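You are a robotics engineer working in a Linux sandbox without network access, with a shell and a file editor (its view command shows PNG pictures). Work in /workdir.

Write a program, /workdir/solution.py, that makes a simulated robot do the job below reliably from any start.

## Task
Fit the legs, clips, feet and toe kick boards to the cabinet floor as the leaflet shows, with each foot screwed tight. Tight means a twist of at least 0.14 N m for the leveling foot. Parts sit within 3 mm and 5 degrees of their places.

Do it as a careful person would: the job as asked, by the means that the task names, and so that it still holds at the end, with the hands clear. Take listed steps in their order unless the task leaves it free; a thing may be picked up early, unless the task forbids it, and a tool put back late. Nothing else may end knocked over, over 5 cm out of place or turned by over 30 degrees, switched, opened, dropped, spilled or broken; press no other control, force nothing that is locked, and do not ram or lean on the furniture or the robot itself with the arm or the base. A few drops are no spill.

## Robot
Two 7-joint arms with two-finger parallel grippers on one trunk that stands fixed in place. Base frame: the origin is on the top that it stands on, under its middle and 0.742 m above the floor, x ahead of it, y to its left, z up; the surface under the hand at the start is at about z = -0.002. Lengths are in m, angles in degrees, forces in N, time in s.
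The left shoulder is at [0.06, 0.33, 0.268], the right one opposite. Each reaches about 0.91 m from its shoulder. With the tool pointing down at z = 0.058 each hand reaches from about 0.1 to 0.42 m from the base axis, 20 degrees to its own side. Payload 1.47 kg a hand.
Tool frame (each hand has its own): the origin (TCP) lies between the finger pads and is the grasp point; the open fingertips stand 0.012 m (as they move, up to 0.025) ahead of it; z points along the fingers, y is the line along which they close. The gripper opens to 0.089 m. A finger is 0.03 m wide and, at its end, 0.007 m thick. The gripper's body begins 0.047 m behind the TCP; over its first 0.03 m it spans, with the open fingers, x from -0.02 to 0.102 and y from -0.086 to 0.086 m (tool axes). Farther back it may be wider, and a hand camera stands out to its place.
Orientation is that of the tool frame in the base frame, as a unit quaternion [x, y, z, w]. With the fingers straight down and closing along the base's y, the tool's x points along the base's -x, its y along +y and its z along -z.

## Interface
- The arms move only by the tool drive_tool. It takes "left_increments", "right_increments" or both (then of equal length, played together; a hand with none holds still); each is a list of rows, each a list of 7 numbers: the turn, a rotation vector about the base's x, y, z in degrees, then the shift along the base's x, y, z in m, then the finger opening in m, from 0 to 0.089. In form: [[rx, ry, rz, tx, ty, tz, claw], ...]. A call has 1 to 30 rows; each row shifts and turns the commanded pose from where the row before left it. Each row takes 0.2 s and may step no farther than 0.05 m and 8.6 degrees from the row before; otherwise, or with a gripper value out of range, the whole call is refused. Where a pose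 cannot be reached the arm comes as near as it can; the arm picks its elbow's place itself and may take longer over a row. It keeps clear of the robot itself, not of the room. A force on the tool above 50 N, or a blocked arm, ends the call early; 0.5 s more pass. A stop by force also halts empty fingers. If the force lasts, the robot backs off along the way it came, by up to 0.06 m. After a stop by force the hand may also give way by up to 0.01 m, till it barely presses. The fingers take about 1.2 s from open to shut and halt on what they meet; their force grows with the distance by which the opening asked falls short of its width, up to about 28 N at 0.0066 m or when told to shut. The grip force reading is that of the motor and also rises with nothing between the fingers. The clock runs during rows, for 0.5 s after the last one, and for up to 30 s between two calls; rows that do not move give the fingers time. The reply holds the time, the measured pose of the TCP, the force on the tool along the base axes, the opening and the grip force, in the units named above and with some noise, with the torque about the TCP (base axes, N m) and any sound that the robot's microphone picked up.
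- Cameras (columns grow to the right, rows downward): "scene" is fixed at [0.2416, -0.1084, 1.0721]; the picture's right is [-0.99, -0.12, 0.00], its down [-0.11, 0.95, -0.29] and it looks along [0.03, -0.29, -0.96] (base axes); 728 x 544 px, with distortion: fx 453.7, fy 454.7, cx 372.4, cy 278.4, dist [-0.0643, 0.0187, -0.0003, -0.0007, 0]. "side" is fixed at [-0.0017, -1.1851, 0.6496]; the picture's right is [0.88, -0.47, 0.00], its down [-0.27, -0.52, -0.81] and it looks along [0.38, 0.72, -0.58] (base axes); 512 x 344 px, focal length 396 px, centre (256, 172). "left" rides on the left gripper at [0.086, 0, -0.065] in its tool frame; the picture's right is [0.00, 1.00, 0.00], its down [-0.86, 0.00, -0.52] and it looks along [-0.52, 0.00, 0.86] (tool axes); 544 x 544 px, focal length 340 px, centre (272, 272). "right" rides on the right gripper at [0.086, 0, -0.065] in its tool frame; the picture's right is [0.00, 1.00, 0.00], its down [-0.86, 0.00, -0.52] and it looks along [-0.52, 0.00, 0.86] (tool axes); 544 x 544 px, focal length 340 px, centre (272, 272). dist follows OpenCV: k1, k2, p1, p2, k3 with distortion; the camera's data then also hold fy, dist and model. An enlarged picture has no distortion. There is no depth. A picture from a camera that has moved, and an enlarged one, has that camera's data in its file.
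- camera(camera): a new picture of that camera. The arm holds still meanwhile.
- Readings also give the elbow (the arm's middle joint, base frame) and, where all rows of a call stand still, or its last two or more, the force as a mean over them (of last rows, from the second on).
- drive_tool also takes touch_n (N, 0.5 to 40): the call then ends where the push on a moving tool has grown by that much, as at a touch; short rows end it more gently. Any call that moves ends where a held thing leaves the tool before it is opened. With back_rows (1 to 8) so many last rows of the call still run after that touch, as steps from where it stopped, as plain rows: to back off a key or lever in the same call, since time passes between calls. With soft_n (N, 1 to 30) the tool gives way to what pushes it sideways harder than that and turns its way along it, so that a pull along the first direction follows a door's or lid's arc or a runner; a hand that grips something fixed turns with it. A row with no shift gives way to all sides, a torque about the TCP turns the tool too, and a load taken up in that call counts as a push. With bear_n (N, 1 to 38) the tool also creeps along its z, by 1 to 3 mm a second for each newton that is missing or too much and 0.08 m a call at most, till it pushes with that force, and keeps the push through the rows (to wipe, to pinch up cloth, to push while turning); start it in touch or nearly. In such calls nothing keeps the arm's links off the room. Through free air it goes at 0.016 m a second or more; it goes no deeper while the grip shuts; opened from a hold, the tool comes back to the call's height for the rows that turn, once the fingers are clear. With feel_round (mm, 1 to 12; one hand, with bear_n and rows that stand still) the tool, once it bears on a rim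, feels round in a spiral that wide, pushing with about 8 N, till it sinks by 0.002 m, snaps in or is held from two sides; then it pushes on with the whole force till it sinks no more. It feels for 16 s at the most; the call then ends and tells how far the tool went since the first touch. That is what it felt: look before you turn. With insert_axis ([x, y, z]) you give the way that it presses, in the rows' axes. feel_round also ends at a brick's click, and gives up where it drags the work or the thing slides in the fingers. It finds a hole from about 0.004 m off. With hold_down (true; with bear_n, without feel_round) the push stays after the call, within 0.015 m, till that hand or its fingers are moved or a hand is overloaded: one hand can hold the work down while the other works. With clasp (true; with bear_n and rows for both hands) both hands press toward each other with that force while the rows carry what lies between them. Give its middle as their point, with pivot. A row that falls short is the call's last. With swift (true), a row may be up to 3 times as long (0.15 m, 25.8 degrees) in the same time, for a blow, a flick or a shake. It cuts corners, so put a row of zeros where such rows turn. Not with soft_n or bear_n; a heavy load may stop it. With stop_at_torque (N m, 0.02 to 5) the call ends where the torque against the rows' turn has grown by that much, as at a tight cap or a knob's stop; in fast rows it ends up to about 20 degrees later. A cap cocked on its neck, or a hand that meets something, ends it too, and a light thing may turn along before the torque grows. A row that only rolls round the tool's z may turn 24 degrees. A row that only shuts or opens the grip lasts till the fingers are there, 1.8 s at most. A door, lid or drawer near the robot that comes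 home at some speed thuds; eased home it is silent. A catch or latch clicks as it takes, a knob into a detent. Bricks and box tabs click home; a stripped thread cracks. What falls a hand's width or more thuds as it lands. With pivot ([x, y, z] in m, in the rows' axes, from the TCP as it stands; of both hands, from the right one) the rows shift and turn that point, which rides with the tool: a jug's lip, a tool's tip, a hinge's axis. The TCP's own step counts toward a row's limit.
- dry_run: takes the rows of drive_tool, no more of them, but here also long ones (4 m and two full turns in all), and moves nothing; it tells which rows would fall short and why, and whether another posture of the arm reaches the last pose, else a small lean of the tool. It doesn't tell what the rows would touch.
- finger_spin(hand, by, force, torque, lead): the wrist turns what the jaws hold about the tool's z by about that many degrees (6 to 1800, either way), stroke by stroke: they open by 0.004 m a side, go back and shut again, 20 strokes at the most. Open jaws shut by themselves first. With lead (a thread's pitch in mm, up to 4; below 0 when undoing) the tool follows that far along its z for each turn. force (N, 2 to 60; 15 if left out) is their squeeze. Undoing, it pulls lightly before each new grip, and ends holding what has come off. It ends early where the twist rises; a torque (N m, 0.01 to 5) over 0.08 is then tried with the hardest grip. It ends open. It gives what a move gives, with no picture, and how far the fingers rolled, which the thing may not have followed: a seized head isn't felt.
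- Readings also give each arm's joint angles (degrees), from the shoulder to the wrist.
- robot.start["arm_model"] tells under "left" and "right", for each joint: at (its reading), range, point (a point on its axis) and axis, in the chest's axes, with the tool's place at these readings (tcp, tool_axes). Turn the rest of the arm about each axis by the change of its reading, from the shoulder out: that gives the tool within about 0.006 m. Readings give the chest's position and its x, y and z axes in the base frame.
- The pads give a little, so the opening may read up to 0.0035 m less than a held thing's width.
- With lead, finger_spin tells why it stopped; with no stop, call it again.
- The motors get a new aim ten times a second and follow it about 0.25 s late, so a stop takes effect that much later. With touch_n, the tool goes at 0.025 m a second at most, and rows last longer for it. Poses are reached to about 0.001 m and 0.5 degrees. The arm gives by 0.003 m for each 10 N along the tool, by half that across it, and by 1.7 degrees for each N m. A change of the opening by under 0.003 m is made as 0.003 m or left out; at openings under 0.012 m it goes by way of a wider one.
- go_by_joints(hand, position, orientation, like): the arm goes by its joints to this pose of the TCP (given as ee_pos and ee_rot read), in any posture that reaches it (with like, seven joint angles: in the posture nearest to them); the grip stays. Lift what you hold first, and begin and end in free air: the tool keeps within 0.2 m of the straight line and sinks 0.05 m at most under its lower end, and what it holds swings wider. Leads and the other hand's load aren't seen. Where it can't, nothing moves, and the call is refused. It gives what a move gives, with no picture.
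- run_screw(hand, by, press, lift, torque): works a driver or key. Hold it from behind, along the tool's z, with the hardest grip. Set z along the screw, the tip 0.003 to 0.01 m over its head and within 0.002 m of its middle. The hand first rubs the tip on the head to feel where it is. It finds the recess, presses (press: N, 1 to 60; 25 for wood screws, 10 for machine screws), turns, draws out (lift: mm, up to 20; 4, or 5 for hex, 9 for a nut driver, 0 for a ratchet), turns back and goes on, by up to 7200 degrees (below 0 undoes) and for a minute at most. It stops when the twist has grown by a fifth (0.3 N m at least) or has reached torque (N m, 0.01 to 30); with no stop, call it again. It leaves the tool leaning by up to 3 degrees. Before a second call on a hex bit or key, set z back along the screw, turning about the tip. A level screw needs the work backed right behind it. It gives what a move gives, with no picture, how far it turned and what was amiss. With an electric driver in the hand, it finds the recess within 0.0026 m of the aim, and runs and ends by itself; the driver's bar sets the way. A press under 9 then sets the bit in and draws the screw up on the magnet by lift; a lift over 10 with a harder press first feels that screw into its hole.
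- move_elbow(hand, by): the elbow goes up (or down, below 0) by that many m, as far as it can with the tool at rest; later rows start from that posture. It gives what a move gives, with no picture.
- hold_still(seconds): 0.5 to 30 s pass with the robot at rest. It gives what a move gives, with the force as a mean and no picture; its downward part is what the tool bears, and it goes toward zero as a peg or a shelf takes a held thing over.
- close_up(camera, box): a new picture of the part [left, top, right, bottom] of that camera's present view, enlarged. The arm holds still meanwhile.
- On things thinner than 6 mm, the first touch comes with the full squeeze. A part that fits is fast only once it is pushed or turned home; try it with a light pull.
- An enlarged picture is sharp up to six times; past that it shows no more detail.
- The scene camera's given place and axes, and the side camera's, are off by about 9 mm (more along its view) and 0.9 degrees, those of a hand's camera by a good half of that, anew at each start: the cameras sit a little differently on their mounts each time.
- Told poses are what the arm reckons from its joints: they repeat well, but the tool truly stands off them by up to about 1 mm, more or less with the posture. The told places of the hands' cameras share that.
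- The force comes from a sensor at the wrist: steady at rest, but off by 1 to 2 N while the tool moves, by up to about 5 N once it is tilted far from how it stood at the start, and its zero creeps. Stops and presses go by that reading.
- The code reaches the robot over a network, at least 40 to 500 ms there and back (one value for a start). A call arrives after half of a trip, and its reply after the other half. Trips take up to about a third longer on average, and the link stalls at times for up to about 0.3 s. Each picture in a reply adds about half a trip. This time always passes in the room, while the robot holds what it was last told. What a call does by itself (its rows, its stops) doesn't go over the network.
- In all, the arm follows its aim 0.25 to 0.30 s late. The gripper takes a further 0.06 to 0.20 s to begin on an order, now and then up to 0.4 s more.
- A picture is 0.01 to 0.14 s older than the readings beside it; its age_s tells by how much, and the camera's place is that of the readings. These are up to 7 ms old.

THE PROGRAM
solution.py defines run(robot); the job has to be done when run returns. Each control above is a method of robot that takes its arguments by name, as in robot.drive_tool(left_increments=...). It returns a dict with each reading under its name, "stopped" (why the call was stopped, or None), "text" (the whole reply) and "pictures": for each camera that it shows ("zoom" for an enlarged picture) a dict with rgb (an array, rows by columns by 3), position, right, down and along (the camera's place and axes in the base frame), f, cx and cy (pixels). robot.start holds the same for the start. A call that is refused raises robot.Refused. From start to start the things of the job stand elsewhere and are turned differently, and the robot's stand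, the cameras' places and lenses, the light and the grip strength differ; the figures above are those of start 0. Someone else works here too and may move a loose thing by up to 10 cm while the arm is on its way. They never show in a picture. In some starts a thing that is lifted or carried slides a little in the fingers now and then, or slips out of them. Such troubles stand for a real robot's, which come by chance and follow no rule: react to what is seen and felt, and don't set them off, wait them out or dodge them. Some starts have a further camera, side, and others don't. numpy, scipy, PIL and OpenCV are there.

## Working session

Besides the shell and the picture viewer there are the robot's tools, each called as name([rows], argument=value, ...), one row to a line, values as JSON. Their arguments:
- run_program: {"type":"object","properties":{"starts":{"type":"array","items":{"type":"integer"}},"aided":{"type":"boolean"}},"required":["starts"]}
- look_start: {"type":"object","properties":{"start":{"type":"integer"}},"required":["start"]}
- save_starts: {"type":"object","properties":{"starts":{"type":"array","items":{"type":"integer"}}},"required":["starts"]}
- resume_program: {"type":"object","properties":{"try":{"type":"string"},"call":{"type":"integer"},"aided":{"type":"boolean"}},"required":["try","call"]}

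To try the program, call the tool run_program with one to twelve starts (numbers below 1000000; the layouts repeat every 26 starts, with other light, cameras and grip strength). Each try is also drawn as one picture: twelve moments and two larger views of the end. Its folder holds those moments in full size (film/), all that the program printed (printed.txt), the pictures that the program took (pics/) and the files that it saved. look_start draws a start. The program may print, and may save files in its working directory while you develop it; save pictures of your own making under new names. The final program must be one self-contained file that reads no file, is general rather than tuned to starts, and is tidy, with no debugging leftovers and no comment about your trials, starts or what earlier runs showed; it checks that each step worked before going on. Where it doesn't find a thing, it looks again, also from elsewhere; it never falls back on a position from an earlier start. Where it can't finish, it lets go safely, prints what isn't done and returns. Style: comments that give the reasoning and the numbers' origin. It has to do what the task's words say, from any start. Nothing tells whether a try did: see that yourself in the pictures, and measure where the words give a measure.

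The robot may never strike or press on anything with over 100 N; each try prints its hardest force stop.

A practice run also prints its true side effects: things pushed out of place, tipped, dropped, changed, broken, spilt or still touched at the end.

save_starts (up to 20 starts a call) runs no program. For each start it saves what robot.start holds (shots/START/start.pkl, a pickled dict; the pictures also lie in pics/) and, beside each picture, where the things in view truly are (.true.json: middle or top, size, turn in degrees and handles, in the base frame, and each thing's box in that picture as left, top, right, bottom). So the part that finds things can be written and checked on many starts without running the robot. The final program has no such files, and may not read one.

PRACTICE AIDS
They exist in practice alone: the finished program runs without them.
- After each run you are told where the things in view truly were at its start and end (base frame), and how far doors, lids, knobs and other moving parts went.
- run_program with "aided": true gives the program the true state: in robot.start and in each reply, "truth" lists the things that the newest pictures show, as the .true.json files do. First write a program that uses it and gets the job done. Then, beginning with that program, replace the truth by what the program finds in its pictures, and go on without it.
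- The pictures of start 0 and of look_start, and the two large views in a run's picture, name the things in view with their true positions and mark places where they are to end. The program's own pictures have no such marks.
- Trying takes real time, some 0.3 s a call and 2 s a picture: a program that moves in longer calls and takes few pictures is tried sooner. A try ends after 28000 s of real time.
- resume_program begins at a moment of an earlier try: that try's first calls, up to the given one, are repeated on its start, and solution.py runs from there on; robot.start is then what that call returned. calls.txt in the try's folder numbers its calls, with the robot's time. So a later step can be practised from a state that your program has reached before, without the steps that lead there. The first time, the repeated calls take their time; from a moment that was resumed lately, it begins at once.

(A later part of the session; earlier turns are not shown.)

```bash
cd /workdir && tail -48 src/30_parts.py; head -30 src/40_vision.py; cat src/45_scene*
```

```text
def make_holder():
    bar = box(44, 260, 0, 26)
    holes = [cylinder(18, 5, 26, 0, y) for y in (-108, -36, 36, 108)]
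    return Kind('foot holder', 1, 'wood', [bar], [edges_of(bar)], holes, spins=2,
                twins=[shift(y=72), shift(y=-72)])


def make_stand():
    rails = [box(150, 15, 0, 17, 0, y) for y in (-14.5, 14.5)]
    return Kind('board stand', 2, 'wood', rails, [edges_of(rail) for rail in rails], spins=2)


def make_leaflet():
    base = box(420, 193, 0, 3)
    sheet = box(420, 3, 0, 302).at(shift(y=-95, z=1) @ turn('x', -29))
    ribs = [box(4, 96 - y, 0, 1.6 * (y + 96), x, (96 + y) / 2)
            for x in (-140, 140) for y in (-50, 0, 30)]
    return Kind('leaflet', 4, 'white', [base, sheet, *ribs], [edges_of(base), edges_of(sheet)],
                twins=[turn('z', a) @ shift(x) for a in (180, 0) for x in (0, 35, -35)])


FLOOR, LEG, CLIP, FOOT, BOARD = make_floor(), make_leg(), make_clip(), make_foot(), make_board()
HOLDER, STAND, LEAFLET = make_holder(), make_stand(), make_leaflet()

# Where the leaflet puts each part, in the cabinet floor's frame and in the leaflet's order: the
# clips lie on the sockets with their eyes to the long edges, and the boards' pins drop into these.
SEATS = {LEG: SOCKETS,
         CLIP: [place @ shift(z=18) @ turn('z', 90 * np.sign(place[1, 3])) for place in SOCKETS],
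         FOOT: [place @ shift(z=65) for place in SOCKETS],
         BOARD: [turn('z', side) @ shift(0, -52.3 - EYE - PIN, 18) for side in (0, 180)]}
# How far above its seat each part meets the mouth of socket, leg or eye.
ENTRY = {LEG: 18, CLIP: 67, FOOT: 20, BOARD: 14}


class Thing:
    def __init__(self, kind, pose):
        self.kind, self.pose = kind, pose
        self.seat = None  # Once it is set in: its place in the cabinet floor's frame.
        self.home = False  # Whether it was felt to be right down, or tight.
        self.missed = False  # Whether a look from above has failed to show it.
        self.sure = 0.0  # The evidence that it is the way round that it is taken to be.
        self.tries = []  # The arms and grips that were used on it, so that others get a turn.

    def blocks(self):
        return [block.at(self.pose) for block in self.kind.blocks]

    def middle(self):
        return apply(self.pose, self.kind.middle)[0]
# ---------------------------------------------------------------- seeing

# Colours as ranges of log(red / green), log(blue / green) and log(green), less the green mat's:
# that takes out the light and the camera's cast. Read from pictures of each material.
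COLOURS = {'mat': ((-0.10, -0.05, -1.0), (0.05, 0.03, 0.4)),
           'wood': ((0.18, -0.45, -0.8), (0.50, -0.07, 0.8)),
           'gold': ((0.20, -1.20, -0.8), (0.60, -0.45, 1.5)),
           'steel': ((0.15, 0.05, -0.3), (0.22, 0.12, 1.5)),
           'black': ((0.13, 0.03, -3.0), (0.25, 0.14, 0.15)),
           'grey': ((0.11, 0.06, -0.1), (0.22, 0.14, 0.5)),
           'white': ((0.12, -0.02, 0.35), (0.25, 0.17, 1.2))}
COLOUR_FADE = np.float32([0.06, 0.05, 0.3])  # Beyond its range a colour fades out over this.
ABOVE = np.array([0, 0, 3000.0])
CORNERS = np.array(list(itertools.product((-1, 1), repeat=3)))


def tones(rgb):
    red, green, blue = cv2.split(np.log(cv2.GaussianBlur(np.float32(rgb), (0, 0), 0.9) + 4))
    # Near the top of the scale (log 259 = 5.55) things are brighter than they read.
    return np.dstack([red - green, blue - green, green + 2 * np.maximum(green - 5.4, 0)])


def faint(brightness):
    """The step in grey levels that counts as half an edge; the grain makes a third of it."""
    return 3 + 0.065 * brightness


def sample(image, pixels):
    """The image at these sub-pixel places (a 2D array of them)."""
    return cv2.remap(image, np.float32(pixels), None, cv2.INTER_LINEAR,
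# ---------------------------------------------------------------- what is where

# What stands on the table at the robot's own place, sized from pictures: the camera pole with
# its foot and bracket, and each arm's flange and cable plug.
FIXTURES = [cylinder(104, -20, 48, -5), box(185, 56, -20, 104, -30),
            cylinder(46, 0, 1000).at(shift(-8, 0, 100) @ turn('y', -11.7))]
FIXTURES += [block for y in (-330, 330)
             for block in (cylinder(128, -20, 25, 60, y), box(70, 70, -20, 110, -5, y))]

IN_REACH = (-160, -1200), (560, 1200)  # As far as the arms get with the tool down.
SPREAD = 640  # The work mat reaches this far to either side of the cabinet floor.
CONVINCING = 0.3  # Real things match by 0.4 to 0.8, chance likenesses by less than this.
ON_TABLE = 1, 1, 0, 0, 0, 1  # In which of the six ways a thing on the table can be off.


class Scene:
    """The things on the table, as last seen."""

    def __init__(self):
        self.things = []
        self.table = 0.0
        self.floor = self.mat = None
        self.hints = {}  # For each kind, where the last search saw something faintly like it.
        self.unseen = [box(600, 2400, 0, 275, 740)]  # Room for leaflets, till they are found.

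    def all(self, kind):
        return [thing for thing in self.things if thing.kind is kind]

    def loose(self, kind):
        return [thing for thing in self.all(kind) if thing.seat is None]

    def free_seats(self, kind):
        return [seat for seat in SEATS[kind]
                if not any(thing.seat is seat for thing in self.things)]

    def blocks(self, *without):
        return FIXTURES + self.unseen + [block for thing in self.things if thing not in without
                                         for block in thing.blocks()]

    def obstacles(self, *without):
        return self.blocks(*without) + [box(3000, 3000, -99, self.table - 1)]

    def skyline(self, *without, top=np.inf):
        """What long moves avoid: also the height of a board all over, since things get moved."""
        return self.blocks(*without) + [box(3000, 3000, -99, min(self.table + 100, top))]

    def gap(self, thing, pose):
        """How far a thing at this pose would be from all others."""
        skin = apply(pose, thing.kind.skin)
        return clearance(skin[None], np.zeros(len(skin)), self.blocks(thing))[0]

    @contextlib.contextmanager
    def supposing(self, things):
        """Lets these stand for all the things there are, to think ahead."""
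        real, self.things = self.things, things
        yield
        self.things = real

    def area(self):
        """Two corners of the part of the table that goes with the cabinet floor."""
        return np.clip(square(self.floor.middle(), SPREAD), *IN_REACH)

    def height(self, thing):
        """How far a part that is set in stands above its seat."""
        return thing.pose[2, 3] - self.floor.pose[2, 3] - thing.seat[2, 3]

    def on_work(self, thing):
        """Whether some of a thing lies over the cabinet floor."""
        skin = apply(inv(self.floor.pose) @ thing.pose, thing.kind.skin)
        return (np.abs(skin[:, :2]) < FLOOR.blocks[0].half[:2]).all(1).any()

    def forget(self, thing):
        """Drops a thing, and with a fitted one those that were on top of it."""
        self.things = [other for other in self.things if other is not thing and (
            thing.seat is None or other.seat is None or other.seat[2, 3] < thing.seat[2, 3]
            or not np.allclose(other.seat[:2, 3], thing.seat[:2, 3]))]

    def move(self, thing, pose):
        for fitted in self.things if thing is self.floor else ():
            if fitted.seat is not None:
                fitted.pose = pose @ inv(thing.pose) @ fitted.pose
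        thing.pose = pose

    def tell_way_round(self, thing, views):
        """Flips the pose of a leg or board, if the views have shown it that way round by more than
        a hint. Old evidence is capped, so that one plain view from close by outweighs it."""
        def evidence(pose):
            weigh = hole_evidence if thing.kind is LEG else trim_evidence
            return weigh(pose, views, self.blocks(thing))

        if thing.kind.flips:
            other = max((thing.pose @ flip for flip in thing.kind.flips), key=evidence)
            thing.sure = min(thing.sure, 2) + evidence(thing.pose) - evidence(other)
            if thing.sure < -0.3:
                thing.pose, thing.sure, thing.seat, thing.home = other, -thing.sure, None, False

    def confirm(self, thing, views):
        """Whether the views show a thing about where it was; if so, its pose is updated."""
        kind, blocks = thing.kind, self.blocks(thing)
        if thing.seat is None:
            score, pose = settle(kind, thing.pose, views, blocks)
        else:
            score, pose = settle_over(kind, self.floor.pose, thing.seat, views, blocks)
        if score > CONVINCING:
            self.move(thing, pose)
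            self.tell_way_round(thing, views)
            thing.home = thing.home and self.height(thing) < 4.5  # Heights are seen to 2 mm.
        # Fitted parts hide and shade each other, and one that was felt home needs less proof.
        return score > CONVINCING / (1 + thing.home)

    def sightings(self, thing, views):
        """How many of the views are near enough to a thing, and would show most of its top."""
        tops = thing.kind.tops(thing.kind.colour, thing.pose, thing.pose[:3, 3] + ABOVE)
        return sum(view.sees(tops, self.blocks(thing)).mean() > 0.6
                   for view in views if apart(view.pose(), thing.pose) < 600)

    def refresh(self, views, area):
        """Drops what the views ought to show and don't, and searches for all that is missing."""
        floor = self.floor
        if not self.confirm(floor, views) and self.sightings(floor, views) > 1:
            near = square(floor.middle(), 150)
            for pose in next(guesses(FLOOR, views, [], self.table, near, FLOOR.rests))[:1]:
                score, pose = settle(FLOOR, pose, views, FIXTURES)
                if score > CONVINCING:
                    self.move(floor, pose @ turn('z', 180 * (pose[:, 0] @ floor.pose[:, 0] < 0)))
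        for thing in list(self.things):
            # A fitted clip is mostly hidden, but it can go nowhere without its leg.
            stays = thing.kind in (FLOOR, LEAFLET) or (thing.kind is CLIP and thing.home)
            if not stays and self.sightings(thing, views) > 1 and not self.confirm(thing, views):
                self.forget(thing)
        for kind in SEATS:
            for seat in self.free_seats(kind):
                thing = Thing(kind, floor.pose @ seat)
                thing.seat = seat
                if self.lacks(kind) and self.confirm(thing, views):
                    self.things.append(thing)
        for kind in BOARD, STAND, HOLDER, LEG, CLIP, FOOT:
            self.search(kind, views, area, fallen=kind in SEATS)

    def lacks(self, kind):
        return kind.count - len(self.all(kind))

    def taken(self, kind, pose):
        """Whether a known thing is already where this one would be."""
        tops = kind.tops(kind.colour, pose, pose[:3, 3] + ABOVE)
        alike = [block for thing in self.all(kind) for block in thing.blocks()]
        return (np.mean(clearance(tops[:, None], np.zeros(1), self.blocks()) < 2) > 0.3
                or np.mean(clearance(apply(pose, kind.skin)[:, None], np.zeros(1), alike) < 1) > 0.05)

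    def lying(self, kind, views, area):
        """The likeliest poses, each after its match, for a thing that lies on the table."""
        blocks = self.blocks()
        for poses in guesses(kind, views, self.things, self.table, area, kind.rests):
            poses = [pose for pose in poses if not self.taken(kind, pose)][:15]
            poses[1:] = sorted(poses[1:], key=lambda pose: -match(kind, pose, views, blocks, True))
            for pose in poses[:self.lacks(kind) + 2]:
                best = settle(kind, pose, views, blocks)
                for twin in kind.twins if best[0] > CONVINCING / 2 else ():
                    if apply(best[1] @ twin, kind.skin)[:, 2].min() > self.table - 5:
                        best = max(best, settle(kind, best[1] @ twin, views, blocks), key=first)
                yield best

    def leaning(self, kind, views, area):
        """The same for a part that leans on something or lies on top of it: on stand, cabinet
        floor or holder (17 to 26 mm high), or on a socket."""
        rests = [shift(z=level) @ rest for level in (0, 21, 39) for rest in kind.leanings]
        blocks = self.blocks()
        poses = [pose for each in guesses(kind, views, self.things, self.table, area, rests)
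                 for pose in each[:3] if not self.taken(kind, pose)]
        poses.sort(key=lambda pose: -match(kind, pose, views, blocks, rough=True))
        return [lean(kind, pose, views, blocks) for pose in poses[:8]]

    def search(self, kind, views, area, fallen=False):
        """Adds the things of a kind that the views show and that aren't known yet."""
        lacking = None
        while self.lacks(kind) not in (0, lacking):  # Clear finds may crowd out faint ones.
            lacking, found = self.lacks(kind), list(self.lying(kind, views, area))
            found += self.leaning(kind, views, area) if fallen else []
            self.hints[kind] = []
            for score, pose in sorted(found, key=first, reverse=True):
                if score < CONVINCING / 2 or not self.lacks(kind) or self.taken(kind, pose):
                    continue
                thing = Thing(kind, pose)
                if score > CONVINCING:
                    self.things.append(thing)
                    self.tell_way_round(thing, views)
                elif all(norm(hint - thing.middle()) > 150 for hint in self.hints[kind]):
                    self.hints[kind].append(thing.middle())


def hole_evidence(pose, views, blocks):
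    """How much the views speak for a hole in a leg's upper end (above 0), or against it."""
    grid = np.mgrid[-4:5:4, -11:12:2, 85:86].reshape(3, -1).T
    evidence = 0
    for view in views:
        sight = apply(inv(pose), view.pose()[:3, 3])[0] - [0, 0, 85]
        pixels = 16 * view.f * sight[2] / (sight @ sight)  # The narrow way across the 16 mm hole.
        # Three lines across the end face, square to the line of sight.
        points = apply(pose @ turn('z', 90 * (abs(sight[1]) > abs(sight[0]))), grid)
        if pixels > 4 and view.sees(points, blocks).all():
            tone = sample(view.tone, view.project(points.reshape(3, -1, 3))[0])[..., 2].mean(0)
            tone -= np.linspace(tone[:2].mean(), tone[-2:].mean(), len(tone))
            # The log brightness wavers by about 0.04 across a plain end, and by 0.3 across a hole.
            evidence += min(10 * np.ptp(tone) - 1.4, 1) * min(pixels / 8, 4)
    return evidence


def trim_evidence(pose, views, blocks):
    """The same for a board's gold stripe and steel brackets being where this pose has them. Places
    without them have their colours by about 0.1, those with them by 0.7."""
    return sum((likeness - 0.3) * min(200 / apart(view.pose(), pose), 1)
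               for view in views for colour in ('gold', 'steel')
               for likeness in view.marks(BOARD, colour, pose, blocks))


def settle(kind, pose, views, blocks):
    """From a rough pose on the table to the best one near it; returns its match first."""
    reaches = kind.grain * np.array([2, 1.5, 1, 0.5, 0.3])
    pose = fit(kind, pose, views, blocks, 3 * np.array(ON_TABLE) + 0.003, reaches)
    score = match(kind, pose, views, blocks)
    if kind in SEATS and score > CONVINCING / 2 and len(views) > 2:
        return max((score, pose), lean(kind, pose, views, blocks), key=first)
    return score, pose


def lean(kind, pose, views, blocks):
    """The same for a part that may lean on something. With three more ways to fit it always
    matches a bit better, so its match is marked down."""
    pose = fit(kind, pose, views, blocks, [6] * 6, kind.grain * np.array([2, 2, 1.5, 1, 0.5, 0.3]))
    return match(kind, pose, views, blocks) / 1.15, pose


def settle_over(kind, floor, seat, views, blocks):
    """The same for a part in its seat, or anywhere on the straight way into it. A leg has play in
    its socket, so it may lean by a few degrees with all that it bears."""
    start = max((floor @ seat @ shift(z=height) for height in range(0, ENTRY[kind], 4)),
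                key=lambda pose: match(kind, pose, views, blocks, rough=True))
    pose = fit(kind, start, views, blocks, (0.3, 0.3, 1, 0.003, 0.003, 1), (5, 3, 2, 1, 1))
    if match(kind, pose, views, blocks) < CONVINCING and len(views) > 2:
        pose = fit(kind, start, views, blocks, (0.1, 0.1, 1, 1, 1, 1), (8, 5, 3, 2, 1, 1),
                   floor @ shift(*seat[:2, 3], 21))
        pose = pose if pose[2, 2] > np.cos(np.radians(5)) else start
    return match(kind, pose, views, blocks), pose


def square(point, half):
    return point[:2] - half, point[:2] + half
```

```bash
cd /workdir && cat src/60_looking* src/80_fitting*
```

```text
# ---------------------------------------------------------------- looking

# Places for the hand cameras (x, y, z) with the tool's yaw and lean. Between them they show all
# that the arms can reach from at least three sides, also behind boards and beside the arms' feet.
STATIONS = {
    'right': [(110, -660, 430, -90, 20), (330, -770, 450, -130, 20), (320, -610, 420, 170, 20),
              (540, -640, 520, -100, 20), (520, -380, 520, -20, 20), (320, -460, 420, 0, 15),
              (320, -290, 420, 70, 20), (320, -120, 420, 150, 20), (170, -90, 430, 90, 15)],
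    'left': [(300, 450, 450, 20, 20), (500, 270, 520, 90, 20), (330, 200, 420, 0, 15),
             (170, 90, 430, -90, 15), (320, 40, 420, -170, 20), (480, -40, 520, -90, 20),
             (290, -200, 430, -10, 20)]}
# Further ones for work that lies far out to a side, given for the left.
OUTPOSTS = [(330, 900, 430, 30, 20), (190, 1030, 420, 90, 15), (60, 900, 420, 160, 20)]


class Watcher:
    """Keeps the scene up to date. Only the hand cameras are used: they show finer detail than the
    fixed ones, and their errors can be measured by turning them."""

    def __init__(self, scene, mover):
        self.mover, self.scene = mover, scene
        self.cameras = {arm: Camera(mover.robot.start['pictures'][arm.name], arm.tool)
                        for arm in mover.arms}

    def picture(self, arm):
        picture = self.mover.call('camera', camera=arm.name)['pictures'][arm.name]
        return View(picture, self.cameras[arm],
                    np.vstack([each.balls() for each in self.mover.arms]))

    def visit(self, arm, tools):
        """The views with the tool at those of these poses that it can get to."""
        views = []
        for tool in tools:
            found = self.mover.reach(arm, [tool], arm.load(), self.scene.skyline(arm.held))
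            if found:
                with contextlib.suppress(Refusal):
                    self.mover.travel(arm, found[0][0])
                    views.append(self.picture(arm))
        return views

    def call_at(self, arm, stations):
        back = shift(*-self.cameras[arm].mount[:3, 3])
        return self.visit(arm, [shift(x, y, z) @ down(yaw, lean) @ back
                                for x, y, z, yaw, lean in stations])

    def sweep(self):
        """Views of the table in front of the robot."""
        return [view for arm in self.mover.arms[::-1]
                for view in self.call_at(arm, STATIONS[arm.name])]

    def outskirts(self):
        """Views of the work mat's end, if it lies beyond what a sweep shows well."""
        y = self.scene.floor.pose[1, 3]
        arm = self.mover.arms[int(y > 0)]
        return self.call_at(arm, [np.multiply(outpost, [1, arm.side, 1, arm.side, 1])
                                  for outpost in OUTPOSTS if outpost[1] < abs(y) + SPREAD - 100])

    def map_mat(self, views):
        """Points on the table, each with how far the work mat reaches all round it. What shows in
        another colour, and isn't a part, may be tape or someone else's."""
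        (_, right), (far, left) = self.scene.area()
        grid = np.dstack(np.mgrid[40:far:10, right:left:10, 0:1]) + [0, 0, self.scene.table]
        points = grid.reshape(-1, 3)
        parts = [block for kind in SEATS for part in self.scene.all(kind) for block in part.blocks()]
        mat = bare(points, views) | (clearance(points[:, None], np.zeros(1), parts) < 20)
        depth = distance_transform_edt(np.pad(mat.reshape(grid.shape[:2]), 1), 10)[1:-1, 1:-1]
        return np.c_[points, depth.ravel()]

    def gaps_in_row(self, views):
        """Leaflets are propped up in a row behind the work, from the table's right end on. Wherever
        in that row neither a leaflet nor the bare mat was seen, there may be one more."""
        row = sorted(leaflet.pose[1::-1, 3].tolist() for leaflet in self.scene.all(LEAFLET))
        right = self.scene.mat[self.scene.mat[:, 3] > 10, 1].min()
        for y in np.arange(right + 120, IN_REACH[1][1], 60):
            x = np.interp(y, *np.transpose(row)) if row else IN_REACH[1][0]
            strip = np.linspace((x - 80, y, 0), (x + 80, y, 0), 9)
            if all(abs(y - at) > 250 for at, _ in row) and bare(strip, views).mean() < 0.3:
                yield box(240, 90, 0, 275, x, y)

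    def facing(self, arm, point, distance, yaw, lean):
        """The tool's pose that brings a point above the picture's middle, clear of the fingers."""
        ahead = apply(self.cameras[arm].mount, distance * np.array([0, -0.25, 1]))[0]
        return shift(*point) @ down(yaw, lean) @ shift(*-ahead)

    def around(self, arm, point, distance, count):
        """Views of a point from up to `count` sides that differ as much as they can."""
        options = []
        for lean, yaw in itertools.product((0, -20), range(0, 360, 30)):
            tool = self.facing(arm, point, distance, yaw, lean)
            found = self.mover.reach(arm, [tool], arm.load(), self.scene.skyline(arm.held))
            if found and found[1] > TRAVEL_ROOM / 2:
                options.append((found[0][0, 6], tool))
        chosen = options[:1]
        while len(chosen) < min(count, len(options)):
            chosen.append(max(options, key=lambda option: min(
                norm(step_to(option[1], tool)[3:]) for _, tool in chosen)))
        chosen.sort(key=first, reverse=bool(arm.joints[6] > 0))
        return self.visit(arm, [tool for _, tool in chosen])

    def look_round(self, point):
        """Brings the scene up to date near a point. Returns the views."""
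        views = []
        for arm in sorted(self.mover.arms, key=lambda arm: norm(arm.tool[:3, 3] - point)):
            if len(views) < 3:
                views += self.around(arm, point, 400, 4)
        if views:
            self.scene.refresh(views, square(point, 260))
        return views

    def follow_hints(self):
        """Has a closer look at what may be a missing part."""
        for kind, hints in list(self.scene.hints.items()):
            for hint in hints[:2]:
                if kind in SEATS and self.scene.lacks(kind):
                    self.look_round(hint)

    def look_again(self, point):
        """Looks round a point and then, if a part is still missing, at the whole table."""
        views = self.look_round(point)
        if any(map(self.scene.lacks, SEATS)):
            self.scene.refresh(views + self.outskirts() + self.sweep(), self.scene.area())
            self.follow_hints()
        for leg in self.scene.loose(LEG):
            # The hole of a leg that has fallen shows only from beyond its end.
            yaw = np.degrees(np.arctan2(leg.pose[1, 2], leg.pose[0, 2]))
            for side, arm in itertools.product((0, 180, 40, 140, 220, 320), self.mover.arms):
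                if leg.sure < 1 and leg.pose[2, 2] < 0.9:
                    tool = self.facing(arm, leg.middle(), 280, yaw + side, -22)
                    self.scene.tell_way_round(leg, self.visit(arm, [tool]))

    def feel_table(self):
        """The table's height, from a touch on a bare place of the 18 mm cabinet floor."""
        places = (0, 0), (0, 80), (0, -80), (100, 0), (-100, 0)
        for place, arm, yaw in itertools.product(places, self.mover.arms, range(0, 360, 30)):
            tool = self.scene.floor.pose @ shift(*place, 18 + fingertip(0)) @ down(yaw)
            found = self.mover.reach(arm, [shift(z=140) @ tool, shift(z=18) @ tool], hand_balls(0),
                                     self.scene.obstacles())
            if found and found[1] > TRAVEL_ROOM / 2:
                self.mover.travel(arm, found[0][0])
                arm.opening = 0
                self.mover.drive(arm, shift(z=18) @ tool, pace=15)
                if not self.mover.rise(arm, -36, pace=2, touch_n=3):
                    raise Setback('the cabinet floor was not felt where it was seen')
                height = arm.tool[2, 3] - fingertip(0) - 18
                self.mover.rise(arm, 140)
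                self.mover.fingers(arm, WIDEST)
                return height
        raise Setback('the cabinet floor is out of reach')

    def calibrate(self, views):
        """Fits the cabinet floor and both cameras' errors at once: no other errors make one pose
        agree with views from all sides."""
        floor = self.scene.floor
        floor.pose = fit(FLOOR, floor.pose, views, FIXTURES, (20, 20, 0.003, 0.003, 0.003, 5),
                         (16, 12, 8, 5, 3, 2, 1, 1), cameras=list(self.cameras.values()))
        self.scene.table = floor.pose[2, 3]

    def survey(self):
        """Finds the cabinet floor, the cameras' errors, the table's height and all the things."""
        scene = self.scene
        views = self.sweep()
        rough = next(guesses(FLOOR, views, [], scene.table, IN_REACH, FLOOR.rests))
        if not rough:
            raise Setback('the cabinet floor is not to be seen')
        scene.floor = Thing(FLOOR, rough[0])
        scene.things = [scene.floor]
        self.calibrate(views)
        views += self.outskirts()
        for arm in self.mover.arms[::-1]:
            views += self.around(arm, scene.floor.middle(), 290, 4)
        # A camera that sits higher on the hand looks just like a lower table; a touch tells which.
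        scene.floor.pose[2, 3] = self.feel_table()
        self.calibrate(views)
        if match(FLOOR, scene.floor.pose, views, FIXTURES) < CONVINCING:
            raise Setback('the views of the cabinet floor do not agree')
        for view in views:
            view.mark_robot()
        scene.unseen = []
        scene.search(LEAFLET, views, ((400, -1100), (800, 900)))
        for kind in BOARD, STAND, HOLDER, LEG, CLIP, FOOT:
            scene.search(kind, views, scene.area())
        scene.mat = self.map_mat(views)
        scene.unseen = list(self.gaps_in_row(views))
        self.follow_hints()
# ---------------------------------------------------------------- handling and fitting

GIVE = 0.45  # The arm and the pads yield by this many mm for each newton along the tool.
# How far past the mouth a light push has to bring a part; one that sits on the rim stays at 0.
CAUGHT = {LEG: 4.0, CLIP: 1.8, FOOT: 2.5, BOARD: 1.8}
THREAD, PITCH = 12.0, 3.0  # A foot goes down its thread by this much in all, and in one turn.
TIGHT = 0.22  # N m: half as much again as the task asks, and less than turns the whole work.


class Fitter:
    """Takes parts, sets them down and fits them."""

    def __init__(self, scene, mover, watcher, planner):
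        self.scene, self.mover, self.watcher, self.planner = scene, mover, watcher, planner

    def come_above(self, arm, thing, pose, grip):
        approach = self.planner.approach(arm, thing, pose, grip)
        if not approach:
            raise Setback(f'the hand has no room at the {thing.kind.name}')
        self.mover.travel(arm, approach.high)
        return approach

    def lower(self, arm, *tools):
        """Moves through air that ought to be free, slowly enough to stop at a touch."""
        if self.mover.drive(arm, *tools, pace=5, touch_n=5):
            raise Setback('the hand met something on its way down')
        if apart(arm.tool, tools[-1]) > 3.5:
            raise Setback('the arm fell short of its aim')

    def close_on(self, arm, thing, grip):
        self.mover.fingers(arm, 0)
        if not -4.5 < arm.width - grip.width < grip.excess:  # The pads give by up to 3.5 mm.
            raise Setback(f'the fingers shut to {arm.width:.0f} mm on a {thing.kind.name}')

    def check_place(self, thing, views):
        """Updates a thing's pose. One that was missed before, and then found in place by a look
        from all round, just shows badly from here."""
        planned = thing.pose
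        seen = (self.scene.confirm(thing, views) and  # It may have been moved between the views.
                match(thing.kind, thing.pose, views[-1:], self.scene.blocks(thing)) > CONVINCING / 3)
        hidden = thing.kind is not FLOOR and not self.scene.sightings(thing, views)
        step = step_to(planned, thing.pose)
        if not (seen or hidden or thing.missed) or norm(step[:3]) > 8 or norm(step[3:]) > 30:
            thing.missed = not seen
            raise Setback(f'a {thing.kind.name} is not where it was')

    def take_hold(self, arm, thing, grip):
        """Looks at a thing from high above and from close by, and grips it where it is now."""
        thing.tries.append((arm, id(grip)))
        if abs(arm.opening - grip.opening()) > 3:
            self.mover.fingers(arm, grip.opening())
        approach = self.come_above(arm, thing, thing.pose, grip)
        spin = inv(thing.pose) @ approach.pose
        views = []
        for close in False, True:
            views.append(self.watcher.picture(arm))
            if thing.seat is not None:
                self.check_place(self.scene.floor, views)
            self.check_place(thing, views)
            tool = grip.on(thing.pose @ spin)
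            tips = apply(tool, hand_balls(arm.opening)[:, :3])[:, 2].min()
            top = apply(thing.pose, thing.kind.skin)[:, 2].max()
            self.lower(arm, grip.on(thing.pose @ spin, top - tips + 14), *[tool] * close)
        self.close_on(arm, thing, grip)
        arm.grip = grip
        return approach._replace(pose=thing.pose @ spin)

    def pick(self, arm, thing, grip):
        approach = self.take_hold(arm, thing, grip)
        arm.held, thing.missed = thing, False
        self.mover.rise(arm, approach.rise, pace=18)

    def let_go(self, arm):
        """Takes the load off the arm, so that it doesn't spring forward, and opens the fingers."""
        if arm.force[2] > 4:
            self.mover.rise(arm, GIVE * (arm.force[2] - 2), pace=4)
        arm.held = None
        self.mover.fingers(arm, min(arm.width + GAPE, WIDEST))

    def check_hold(self, arm, view):
        """Measures how the held thing lies between the pads; returns how far it has slid."""
        kind, before = arm.held.kind, arm.held.pose
        pads = arm.tool @ shift(z=fingertip(arm.width) - 10)

        def slid(pose):
            return norm(apply(pose, kind.skin) - apply(before, kind.skin), axis=1).max()

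        def fitted(start):
            pose = fit(kind, start, [view], (), (3, 0.3, 3, 0.01, 5, 0.01), (8, 6, 4, 2, 1, 1), pads)
            # By chance alone, a fit matches some 4% better for each mm that it moves, up to 60%.
            return edge_match(kind, pose, [view], ()) / min(1.05 + 0.04 * slid(pose), 1.65), pose

        kept = fit(kind, before, [view], (), (0.2, 0.2, 0.05, 0.01, 0.01, 0.01), (2, 1, 1), pads)
        options = [fitted(shift(z=-sunk) @ pads @ turn('y', swung) @ inv(pads) @ before)
                   for sunk in (0, 12, 24, 36) for swung in both(0, 15, 30)]
        _, pose = max((edge_match(kind, kept, [view], ()), kept), *options, key=first)
        if edge_match(kind, pose, [view], ()) < CONVINCING:
            raise Setback(f'it is not clear how the {kind.name} lies in the fingers')
        arm.held.pose, arm.grip = pose, arm.grip._replace(tool=inv(pose) @ arm.tool)
        return slid(pose)

    def carry_above(self, arm, pose):
        """Brings the held thing high over a pose. Returns the approach and the view from there."""
        for _ in range(3):
            approach = self.come_above(arm, arm.held, pose, arm.grip)
            view = self.watcher.picture(arm)
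            if self.check_hold(arm, view) < 4:
                return approach, view
        raise Setback(f'a {arm.held.kind.name} keeps sliding in the fingers')

    def set_down(self, arm, goal):
        """Lowers the held thing onto the table, till it is felt to bear."""
        thing = arm.held
        approach = self.come_above(arm, thing, HOVER @ goal, arm.grip)
        tool = arm.grip.on(approach.pose)
        if not self.mover.drive(arm, tool, pace=5, touch_n=4):
            self.mover.drive(arm, shift(z=-15) @ inv(HOVER) @ tool, pace=1.5, touch_n=2.5)
        thing.pose = inv(HOVER) @ approach.pose
        self.let_go(arm)
        self.mover.drive(arm, arm.grip.on(approach.pose, approach.rise))

    def aim(self, arm, seat):
        """Brings the held part close over a seat. Returns the approach and the part's pose there.
        Part and cabinet floor are measured in one picture, so the errors of camera and arm cancel."""
        floor = self.scene.floor
        approach, view = self.carry_above(arm, self.planner.over(seat))
        spun = seat @ inv(self.planner.over(seat)) @ approach.pose
        self.check_place(floor, [view])
        self.lower(arm, floor.pose @ spun @ shift(z=ENTRY[arm.held.kind] + 28) @ arm.grip.tool)
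        view = self.watcher.picture(arm)
        if self.check_hold(arm, view) > 8:
            raise Setback(f'a {arm.held.kind.name} slid in the fingers')
        self.check_place(floor, [view])
        return approach, floor.pose @ spun

    def catches(self, arm, mouth, **feeling):
        """Whether a light push brings the held part past the mouth of its place."""
        rim = mouth @ arm.grip.tool
        if feeling:
            self.mover.drive(arm, arm.tool, bear_n=12, insert_axis=[0, 0, -1], **feeling)
        else:
            self.mover.drive(arm, shift(z=-12) @ rim, pace=1, touch_n=8)
        return rim[2, 3] - arm.tool[2, 3] > CAUGHT[arm.held.kind]

    def hook_on(self, arm, mouth):
        """A clip has no chamfer and only 0.6 mm of play a side, less than the arm can aim. So it is
        tilted, and its low corner is hooked over the leg's; the leg is loose and leans along.
        Returns whether that worked with any corner."""
        def tool(corner, out, up, tilt=8):
            return (mouth @ turn('z', corner) @ shift(out, 0, up) @ turn('y', tilt)
                    @ turn('z', -corner) @ arm.grip.tool)

        rooms = sorted((self.mover.room_to(arm, tool(corner, 3.5, 12)), corner)
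                       for corner in (45, 135, 225, 315))
        for corner in [corner for room, corner in rooms[::-1] if room >= min(rooms[-1][0], 0)]:
            self.lower(arm, tool(corner, 3.5, 9))
            if not self.mover.drive(arm, tool(corner, 3.5, -6), pace=1, touch_n=2):
                raise Setback('no leg was felt under a clip')
            # So tilted, it touches with its middle 0.4 mm and its corner 3.5 mm below the top.
            mouth = shift(z=arm.tool[2, 3] - tool(corner, 3.5, -0.4)[2, 3]) @ mouth
            self.mover.drive(arm, tool(corner, 3.5, 0.8), tool(corner, -2.5, 0.8),
                             tool(corner, -2.5, -1.8, tilt=0), pace=1.5, swing=2)
            if self.catches(arm, mouth):
                return True
            # A clip that has begun to bite would take the leg along; the tilt levers it off.
            self.mover.drive(arm, tool(corner, 0, 3), tool(corner, 0, 10), pace=1.5, swing=2)
        return False

    def set_in(self, arm, place):
        """Starts the held part into its place, and feels that it has caught."""
        kind = arm.held.kind
        mouth = place @ shift(z=ENTRY[kind])
        if kind is CLIP:
            caught = self.hook_on(arm, mouth)
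        else:
            # A board's lower edge passes the eyes with 2 mm to spare, so it comes from outside.
            way = [shift(0, -4, 26), shift(0, -4, 8)] * (kind is BOARD) + [shift(z=5)]
            self.lower(arm, *[mouth @ step @ arm.grip.tool for step in way])
            caught = self.catches(arm, mouth) or self.catches(arm, mouth, feel_round=4)
        if not caught:
            raise Setback(f'a {kind.name} did not go in')

    def push_home(self, arm, thing, place):
        """Pushes a gripped part down till it stops. The motors' lag adds up to 20 N to the first
        push and 7 N to the slower second one, so both stay under the robot's stop at 50 N."""
        for force, pace in (26, 3), (40, 1):
            seated = place @ arm.grip.tool
            self.mover.drive(arm, shift(z=-3 - GIVE * force) @ seated, pace=pace,
                             touch_n=float(np.clip(force - arm.force[2], 1, 40)))
            thing.home = arm.tool[2, 3] - seated[2, 3] < 2.5
            if thing.home:
                break

    def screw_home(self, arm, foot):
        """Turns a gripped foot down its thread, stroke by stroke, and tightens it."""
        mover, gripped, zero = self.mover, arm.tool, arm.torque[2]
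        stroke = self.planner.stroke(arm, foot, arm.joints)
        if stroke < 20:
            raise Setback('the hand has no room to turn a foot')

        def rolled():
            return (heading(gripped) - heading(arm.tool) + 5) % 360 - 5

        height, turned = min(self.scene.height(foot), THREAD), 0
        # A quick stroke would overrun the seat and swing the whole work round, so the last 2 mm
        # are turned slowly. Running free, the thread takes 0.04 N m.
        quick = (height - 2) / PITCH * 360
        for _ in range(int((quick + 900) / stroke) + 3):
            fast = np.clip(quick - turned, 0, stroke)
            seated = (mover.roll(arm, -fast, swing=20, bear_n=3, stop_at_torque=0.1)
                      or mover.roll(arm, fast - stroke, swing=4, bear_n=6, stop_at_torque=0.08))
            # From there the twist grows by 0.01 N m a degree. It reads true only at rest.
            for _ in np.arange(rolled(), min(rolled() + 24, stroke + 3), 1.5) if seated else ():
                mover.roll(arm, -1.5, swing=0.75, bear_n=8)
                foot.home = arm.torque[2] - zero > TIGHT
                if foot.home:
                    return
            turned += rolled()
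            self.let_go(arm)
            mover.roll(arm, rolled(), swing=23)
            mover.drive(arm, shift(z=-min(turned / 360 * PITCH, height)) @ gripped)
            self.close_on(arm, foot, arm.grip)
        raise Setback('a foot turns without getting tight')

    def leave(self, arm, thing, approach):
        """Lets go of a part in its seat, and sees from above that it stays there."""
        self.let_go(arm)
        self.mover.rise(arm, arm.frames(approach.high)[0, 6, 2, 3] - arm.tool[2, 3])
        views = [self.watcher.picture(arm)]
        self.check_place(self.scene.floor, views)
        if not self.scene.confirm(thing, views):
            raise Setback(f'a {thing.kind.name} is not seen in its place')

    def fit_part(self, plan):
        """Takes a part to its seat. A foot is left standing on its thread, to be gripped afresh."""
        thing, arm = plan.thing, plan.arm
        self.pick(arm, thing, plan.grip)
        approach, place = self.aim(arm, plan.goal)
        self.set_in(arm, place)
        thing.seat, thing.pose, thing.tries, arm.held = plan.goal, place, [], None
        if thing.kind is not FOOT:
            self.push_home(arm, thing, place)
        self.leave(arm, thing, approach)

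    def finish(self, plan):
        """Grips a part that is started into its seat, and brings it home."""
        thing, arm = plan.thing, plan.arm
        approach = self.take_hold(arm, thing, plan.grip)
        if thing.kind is FOOT:
            self.screw_home(arm, thing)
        else:
            self.push_home(arm, thing, shift(z=-self.scene.height(thing)) @ approach.pose)
        self.leave(arm, thing, approach)

    def put_down(self, arm, goal):
        self.carry_above(arm, HOVER @ goal)
        self.set_down(arm, goal)

    def move_aside(self, plan):
        self.pick(plan.arm, plan.thing, plan.grip)
        self.put_down(plan.arm, plan.goal)

    def hand_over(self, plan):
        """Lifts a fallen board, passes it to the other hand and stands it on the mat."""
        thing, giver, mover = plan.thing, plan.arm, self.mover
        taker, (grip, giving, taking) = mover.other(giver), plan.goal
        mover.fingers(taker, WIDEST / 2)
        self.pick(giver, thing, plan.grip)
        mover.travel(giver, giving[-1])
        mover.travel(taker, taking[0])
        self.check_hold(giver, self.watcher.picture(giver))
        self.lower(taker, thing.pose @ grip.tool @ shift(z=-50), thing.pose @ grip.tool)
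        self.close_on(taker, thing, grip)
        self.let_go(giver)
        taker.held, taker.grip = thing, grip
        mover.drive(giver, giver.tool @ BACK_OFF, pace=12)
        self.put_down(taker, self.planner.resting_place(taker))

    def slide(self, plan):
        """Slides a thing along the table, gripped or else under the shut fingertips."""
        thing, arm, mover = plan.thing, plan.arm, self.mover
        slide = plan.goal @ inv(thing.pose)
        approach = self.take_hold(arm, thing, plan.grip)
        gripped = arm.tool
        if plan.grip.width:
            mover.drive(arm, slide @ gripped, pace=4, touch_n=15)  # The floor slides at about 4 N.
            self.let_go(arm)
        else:
            mover.rise(arm, -14, pace=1, touch_n=2)
            mover.drive(arm, slide @ arm.tool, pace=4, bear_n=5)
        self.scene.move(thing, shift(*step_to(gripped, arm.tool)[:2]) @ thing.pose)
        mover.rise(arm, approach.rise)
```

```bash
cd /workdir && cat src/90_job*; cat dev/t_trim.py dev/t_board.py dev/t_hole.py dev/vt.py; ls runs | tail -30
```

```text
# ---------------------------------------------------------------- the job

PATIENCE = 7  # After so many setbacks with no further part fitted, the job is given up.


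class Job:
    """The order of the work, and what to do when a step goes wrong."""

    def __init__(self, robot):
        self.scene = Scene()
        self.mover = Mover(robot, self.scene)
        self.watcher = Watcher(self.scene, self.mover)
        self.planner = Planner(self.scene, self.mover)
        self.fitter = Fitter(self.scene, self.mover, self.watcher, self.planner)
        self.surveyed = self.made_room = False

    def advance(self, kind):
        """Does the next step for one kind of part; False if none is left."""
        scene, planner, fitter = self.scene, self.planner, self.fitter
        started = [thing for thing in scene.all(kind)
                   if thing.seat is not None and not thing.home and len(thing.tries) < 3]
        if not started and not scene.free_seats(kind):
            return False
        loose = [thing for thing in scene.loose(kind) if len(thing.tries) < 2 * PATIENCE]
        ways = ((planner.direct, fitter.fit_part), (planner.handing_over, fitter.hand_over),
                (planner.detour, fitter.move_aside), (planner.towing, fitter.slide),
                (planner.clearing, fitter.move_aside))
        # A part that has fallen onto the work comes first, as it may be in the others' way.
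        for things, make_plan, carry_out in ((started, planner.regrip, fitter.finish),
                                             *[(filter(scene.on_work, loose), *way) for way in ways],
                                             *[(loose, *way) for way in ways]):
            for plan in filter(None, map(make_plan, things)):
                carry_out(plan)
                return True
        for thing in scene.loose(kind):  # They may not lie as thought, so they are sought afresh.
            scene.forget(thing)
        raise Setback(f'no {kind.name} can be found and reached')

    def work(self):
        if not self.surveyed:
            self.watcher.survey()
            self.surveyed = True
        plan = None if self.made_room else self.planner.roomier_floor()
        if plan:
            self.fitter.slide(plan)
        self.made_room = True
        small = [thing for kind in (LEG, CLIP, FOOT) for thing in self.scene.loose(kind)]
        for plan in filter(None, map(self.planner.detour, filter(self.planner.hemmed_in, small))):
            self.fitter.move_aside(plan)
        while any(map(self.advance, SEATS)):
            pass
        self.watcher.look_again(self.scene.floor.middle())
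        if any(map(self.advance, SEATS)):
            raise Setback('the last look showed that more was to be done')

    def free_hands(self):
        """Opens each hand or sets down what it carries, and lifts it clear of the work."""
        for arm in self.mover.arms:
            if not arm.held and not arm.opening:
                self.fitter.let_go(arm)
        for arm in self.mover.arms:
            self.mover.lift_clear(arm)
            if arm.held:
                self.fitter.set_down(arm, self.planner.resting_place(arm))

    def missing(self):
        return {kind.name: kind.count - sum(thing.home for thing in self.scene.all(kind))
                for kind in SEATS}

    def persevere(self):
        """Works, and after each setback looks again where it came, till nothing more helps."""
        trouble, setbacks = None, []
        while len(setbacks) < 5 * PATIENCE and setbacks.count(self.missing()) < PATIENCE:
            try:
                self.free_hands()
                if self.surveyed:
                    self.watcher.look_again(trouble)
                self.work()
                return
            except Setback as setback:
                print(f'Setback: {setback}.')
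                trouble = np.r_[self.mover.busy.tool[:2, 3], self.scene.table]
                setbacks.append(self.missing())

    def retire(self):
        """Leaves both hands empty and clear of the work, as far as each step allows."""
        with contextlib.suppress(Setback):
            self.free_hands()
        for arm in self.mover.arms:
            with contextlib.suppress(Setback):
                if arm.held:  # No way to a free place: it is lowered onto whatever is below.
                    self.mover.rise(arm, self.scene.table - arm.tool[2, 3], pace=3, touch_n=4)
                    self.fitter.let_go(arm)
                    self.mover.lift_clear(arm)
                self.mover.park(arm)


def run(robot):
    job = Job(robot)
    job.persevere()
    job.retire()
    undone = [f'{name} ({count} of them)' for name, count in job.missing().items() if count]
    print(f'Not fitted: {", ".join(undone)}.' if undone else 'All parts are fitted.')
import sys; sys.path.insert(0,'/workdir/dev')
from vt import *
run=sys.argv[1]; L=[l.split() for l in open(f'/workdir/runs/{run}/log.txt')]; R=[(int(l[0]),int(l[3])) for l in L if l[2:3]==['refresh']][-1:]
o=[]
for n,k in R:
    V=[v for m,v in rv(run,range(n-70,n+1)).items() if m<=n][-k:]; S=V[0].S
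    for b in S.all(BOARD):
        if apart(b.pose,S.floor.pose)<110:
            o.append(' '.join('/'.join('%.1f:%.1f'%tuple(np.sum([(l*(w:=min(200/apart(v.pose(),b.pose),1)),w) for v in V for l in v.marks(BOARD,c,b.pose@f,S.blocks(b))]+[(0,0)],0)) for c in('gold','steel')) for f in [np.eye(4),*BOARD.flips]).replace('0.0:0.0','-'))
print(run[-3:],' | '.join(o))
import sys; sys.path.insert(0,'/workdir/dev')
from vt import *
for run in sys.argv[1:]:
    views,S=ldany(run); old=S.all(BOARD); S.things=[t for t in S.things if t.kind in (FLOOR,LEAFLET)]
    S.search(BOARD,views,S.area()); o=[]
    for b in S.all(BOARD):
        w=min(old,key=lambda t:apart(t.pose,b.pose)); st=step_to(w.pose,b.pose)
        o.append('d%.0f a%.0f m%.2f s%.1f'%(norm(st[:3]),norm(st[3:]),match(BOARD,b.pose,views,S.blocks(b)),b.sure))
    ns=[int(l.split()[0]) for l in open(f'/workdir/runs/{run}/log.txt') if 'confirm board T' in l or 'confirm board F' in l]; e=[]
    for n,v in rv(run,ns).items():
        if n in ns and v.S.all(BOARD):
            b=min(v.S.all(BOARD),key=lambda t:apart(t.pose,v.rec['tool']))
            if apart(b.pose,v.rec['tool'])<260: e.append([trim_evidence(b.pose,[v],v.S.blocks(b))-trim_evidence(b.pose@f,[v],v.S.blocks(b)) for f in BOARD.flips])
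    print(run[-3:],*o,'|',*['%.1f/%.1f'%(x[0],min(x[1:])) for x in e])
import sys; sys.path.insert(0,'/workdir/dev')
from vt import *
def iv(run,f=lambda r:True):
    V=pickle.load(open(f'/workdir/runs/{run}/views.pkl','rb')); cams={}; i0=next(i for i,r in enumerate(V) if len(r['things'])>1)
    err={r['arm']:r['error'] for r in V[i0:]}
    for i,r in enumerate(V):
        if i<i0:
            if r['arm'] not in err: continue
            r.update(things=V[i0]['things'],error=err[r['arm']],table=V[i0]['table'],home=V[i0]['home'])
        if not f(r) and len(getattr(cams.get(r['arm']),'mats',[]))>2: continue
        pic=dict(r['pic'],rgb=cv2.imdecode(r['png'],1)); c=cams.setdefault(r['arm'],Camera(pic,r['tool'])); c.error=r['error']
        v=View(pic,c,r['balls']); v.rgb=pic['rgb']; v.rec=r
        S=v.S=Scene(); S.unseen=[]; S.table=r['table']; S.things=[Thing(KK[a],p) for a,p,s in r['things']]; S.floor=S.things[0]
        for t,(a,p,s),h in zip(S.things,r['things'],r['home']):
            t.home=h
            if s: t.seat=min(SEATS[t.kind],key=lambda q:norm((S.floor.pose@q)[:2,3]-p[:2,3]))
        v.held=None if r['held'] is None else S.things[r['held']]
        if f(r): yield v
def dark(v,pose,blocks):
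    ring=turn('z',np.arange(0,360,45))[:,:3,0]; rim=ring/np.abs(ring).max(1,keepdims=True)*np.array([12.3,10.5]*4)[:,None]
    P=apply(pose,np.vstack([5*ring,rim])+[0,0,85]); eye=v.pose()[:3,3]; facing=unit(eye-P[0])@pose[:3,2]
    if facing<.2 or not v.sees(P,blocks).all(): return None
    g=sample(v.tone,v.project(P[None])[0])[0,:,2]
    return facing,16*facing*v.f/norm(eye-P[0]),np.median(g[8:])-np.sort(g[:8])[2]
if __name__=='__main__':
    R=[]
    for v in iv(sys.argv[1],lambda r:not any(s and a=='foot' for a,p,s in r['things']) and r['n']<330):
        for t in v.S.all(LEG):
            for e,p in enumerate((t.pose,t.pose@shift(z=85)@turn('y',180))):
                d=dark(v,p,v.S.blocks(t))
                if d: R.append((sys.argv[1],v.rec['n'],e,round(p[2,2],1),t is v.held,*t.middle()[:2].round(),*d))
    pickle.dump(R,open(f'/tmp/hole_{sys.argv[1]}.pkl','wb'))
import sys,pickle,time,glob; sys.path.insert(0,'/workdir/dev')
from sol import *
import sol
np.set_printoptions(precision=2,suppress=True,linewidth=170)
KN={'floor':FLOOR,'leg':LEG,'clip':CLIP,'foot':FOOT,'board':BOARD,'holder':HOLDER,'stand':STAND,'leaflet':LEAFLET}
def tpose(t):
    k=KN.get(t['name'].split()[-1])
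    if k is None: return None,None
    T=shift(*1000*np.array(t['centre']))@turn('z',t['yaw']-(90 if k is CLIP else 0))@shift(*-k.middle)
    return k,T
def robot_balls(v):
    B=[]
    for a in (Arm('right',-1),Arm('left',1)):
        c,r=a.shells(a.frames(v['joints'][a.name])); h=hand_balls(v['width'][a.name])
        B+=[np.c_[c[0],r],np.c_[apply(v['tool'][a.name],h[:,:3]),h[:,3]]]
    return np.vstack(B)
def load(n):
    f=glob.glob(f'/workdir/runs/01[01]_start{n}/survey.pkl')[0]; V,t0=pickle.load(open(f,'rb')); cams={}; views=[]; truth={}
    for v in V:
        if v['arm'] not in cams: cams[v['arm']]=Camera(v['pic'],v['tool'][v['arm']])
        w=View(v['pic'],cams[v['arm']],robot_balls(v)); w.rgb=v['pic']['rgb']; w.raw=v; views.append(w)
        for t in v['truth']: truth[t['name'],tuple(np.round(t['centre'],2))]=t
    return views,cams,list(truth.values())
def draw(view,things,blocks=(),sc=2,crop=None,size=None):
    im=cv2.resize(view.rgb[...,::-1].copy(),None,fx=sc,fy=sc,interpolation=cv2.INTER_CUBIC)
    for t in things:
        P,_=view.outline(t.kind,t.pose,[b for o in things if o is not t for b in o.blocks()]+list(blocks))
        for p in (view.project(P)[0] if len(P) else ()): cv2.circle(im,tuple(int(x*16) for x in (p+.5)*sc-.5),16,(0,0,255),-1,cv2.LINE_AA,4)
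    if crop is not None:
        p,d=view.project(np.array(crop)); r=int(size*view.f/d*sc/2)
        im=cv2.getRectSubPix(im,(2*r,2*r),tuple(map(float,p*sc)))
    return im
def sheet(ims,cols,px,name='/workdir/v/a.jpg'):
    ims=[cv2.resize(i,(px,px),interpolation=cv2.INTER_AREA) for i in ims]; ims+=[ims[0]*0]*(-len(ims)%cols)
    cv2.imwrite(name,np.vstack([np.hstack(ims[i:i+cols]) for i in range(0,len(ims),cols)]))
AREA=((-70,-950),(560,560))
KK={k.name:k for k in KN.values()}
def ld(n):
    views,cams,truth=load(n)
    th,err=pickle.load(open(f'/tmp/fit{n}.pkl','rb'))
    for k,c in cams.items(): c.error=err[k]
    [v.mark_robot() for v in views]
    S=Scene(); S.unseen=[]; S.things=[Thing(KK[a],p) for a,p in th]; S.floor=S.things[0]; S.table=S.floor.pose[2,3]
    return views,S,truth
_MC={}
def rv(run,ns=None):
    "views of a logged run: dict n -> View with .rec, .S (scene), .held"
    V=pickle.load(open(glob.glob(f'/workdir/runs/{run}/views.pkl')[0],'rb')); cams={}; out={}
    for i,r in enumerate(V):
        if ns is not None and r['n'] not in ns and i>3 and r['arm'] in cams and len(cams[r['arm']].mats)>2 : continue
        pic=dict(r['pic'],rgb=cv2.imdecode(r['png'],1))
        if r['arm'] not in cams: cams[r['arm']]=Camera(pic,r['tool'])
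        c=cams[r['arm']]; c.error=r['error']
        v=View(pic,c,r['balls']); v.rgb=pic['rgb']; v.rec=r
        S=v.S=Scene(); S.unseen=[]; S.table=r['table']; S.things=[Thing(KK[a],p) for a,p,s in r['things']]; S.floor=S.things[0] if S.things else None
        v.held=None
        if r['held'] is not None: v.held=S.things[r['held']]; v.held.pose=r['tool']@r['hold']
        out[r['n']]=v
    return out
def ldany(n):
    if str(n).isdigit():
        views,S,_=ld(int(n))
    else:
        V=list(rv(n,range(125)).values()); i=next(i for i,v in enumerate(V) if len(v.S.things)>1); views,S=V[:i],V[i].S
    S.unseen=[box(600,800,0,275,740,860)]
    return views,S
038_start216
038_start218
038_start221
038_start223
038_start224
038_start228
038_start230
039_start116
040_start116
041_start209
041_start210
041_start211
041_start214
041_start215
041_start217
041_start219
041_start220
041_start222
041_start225
042_start217
043_start112
043_start130
043_start156
043_start224
043_start226
043_start227
043_start229
043_start231
043_start232
043_start233
```

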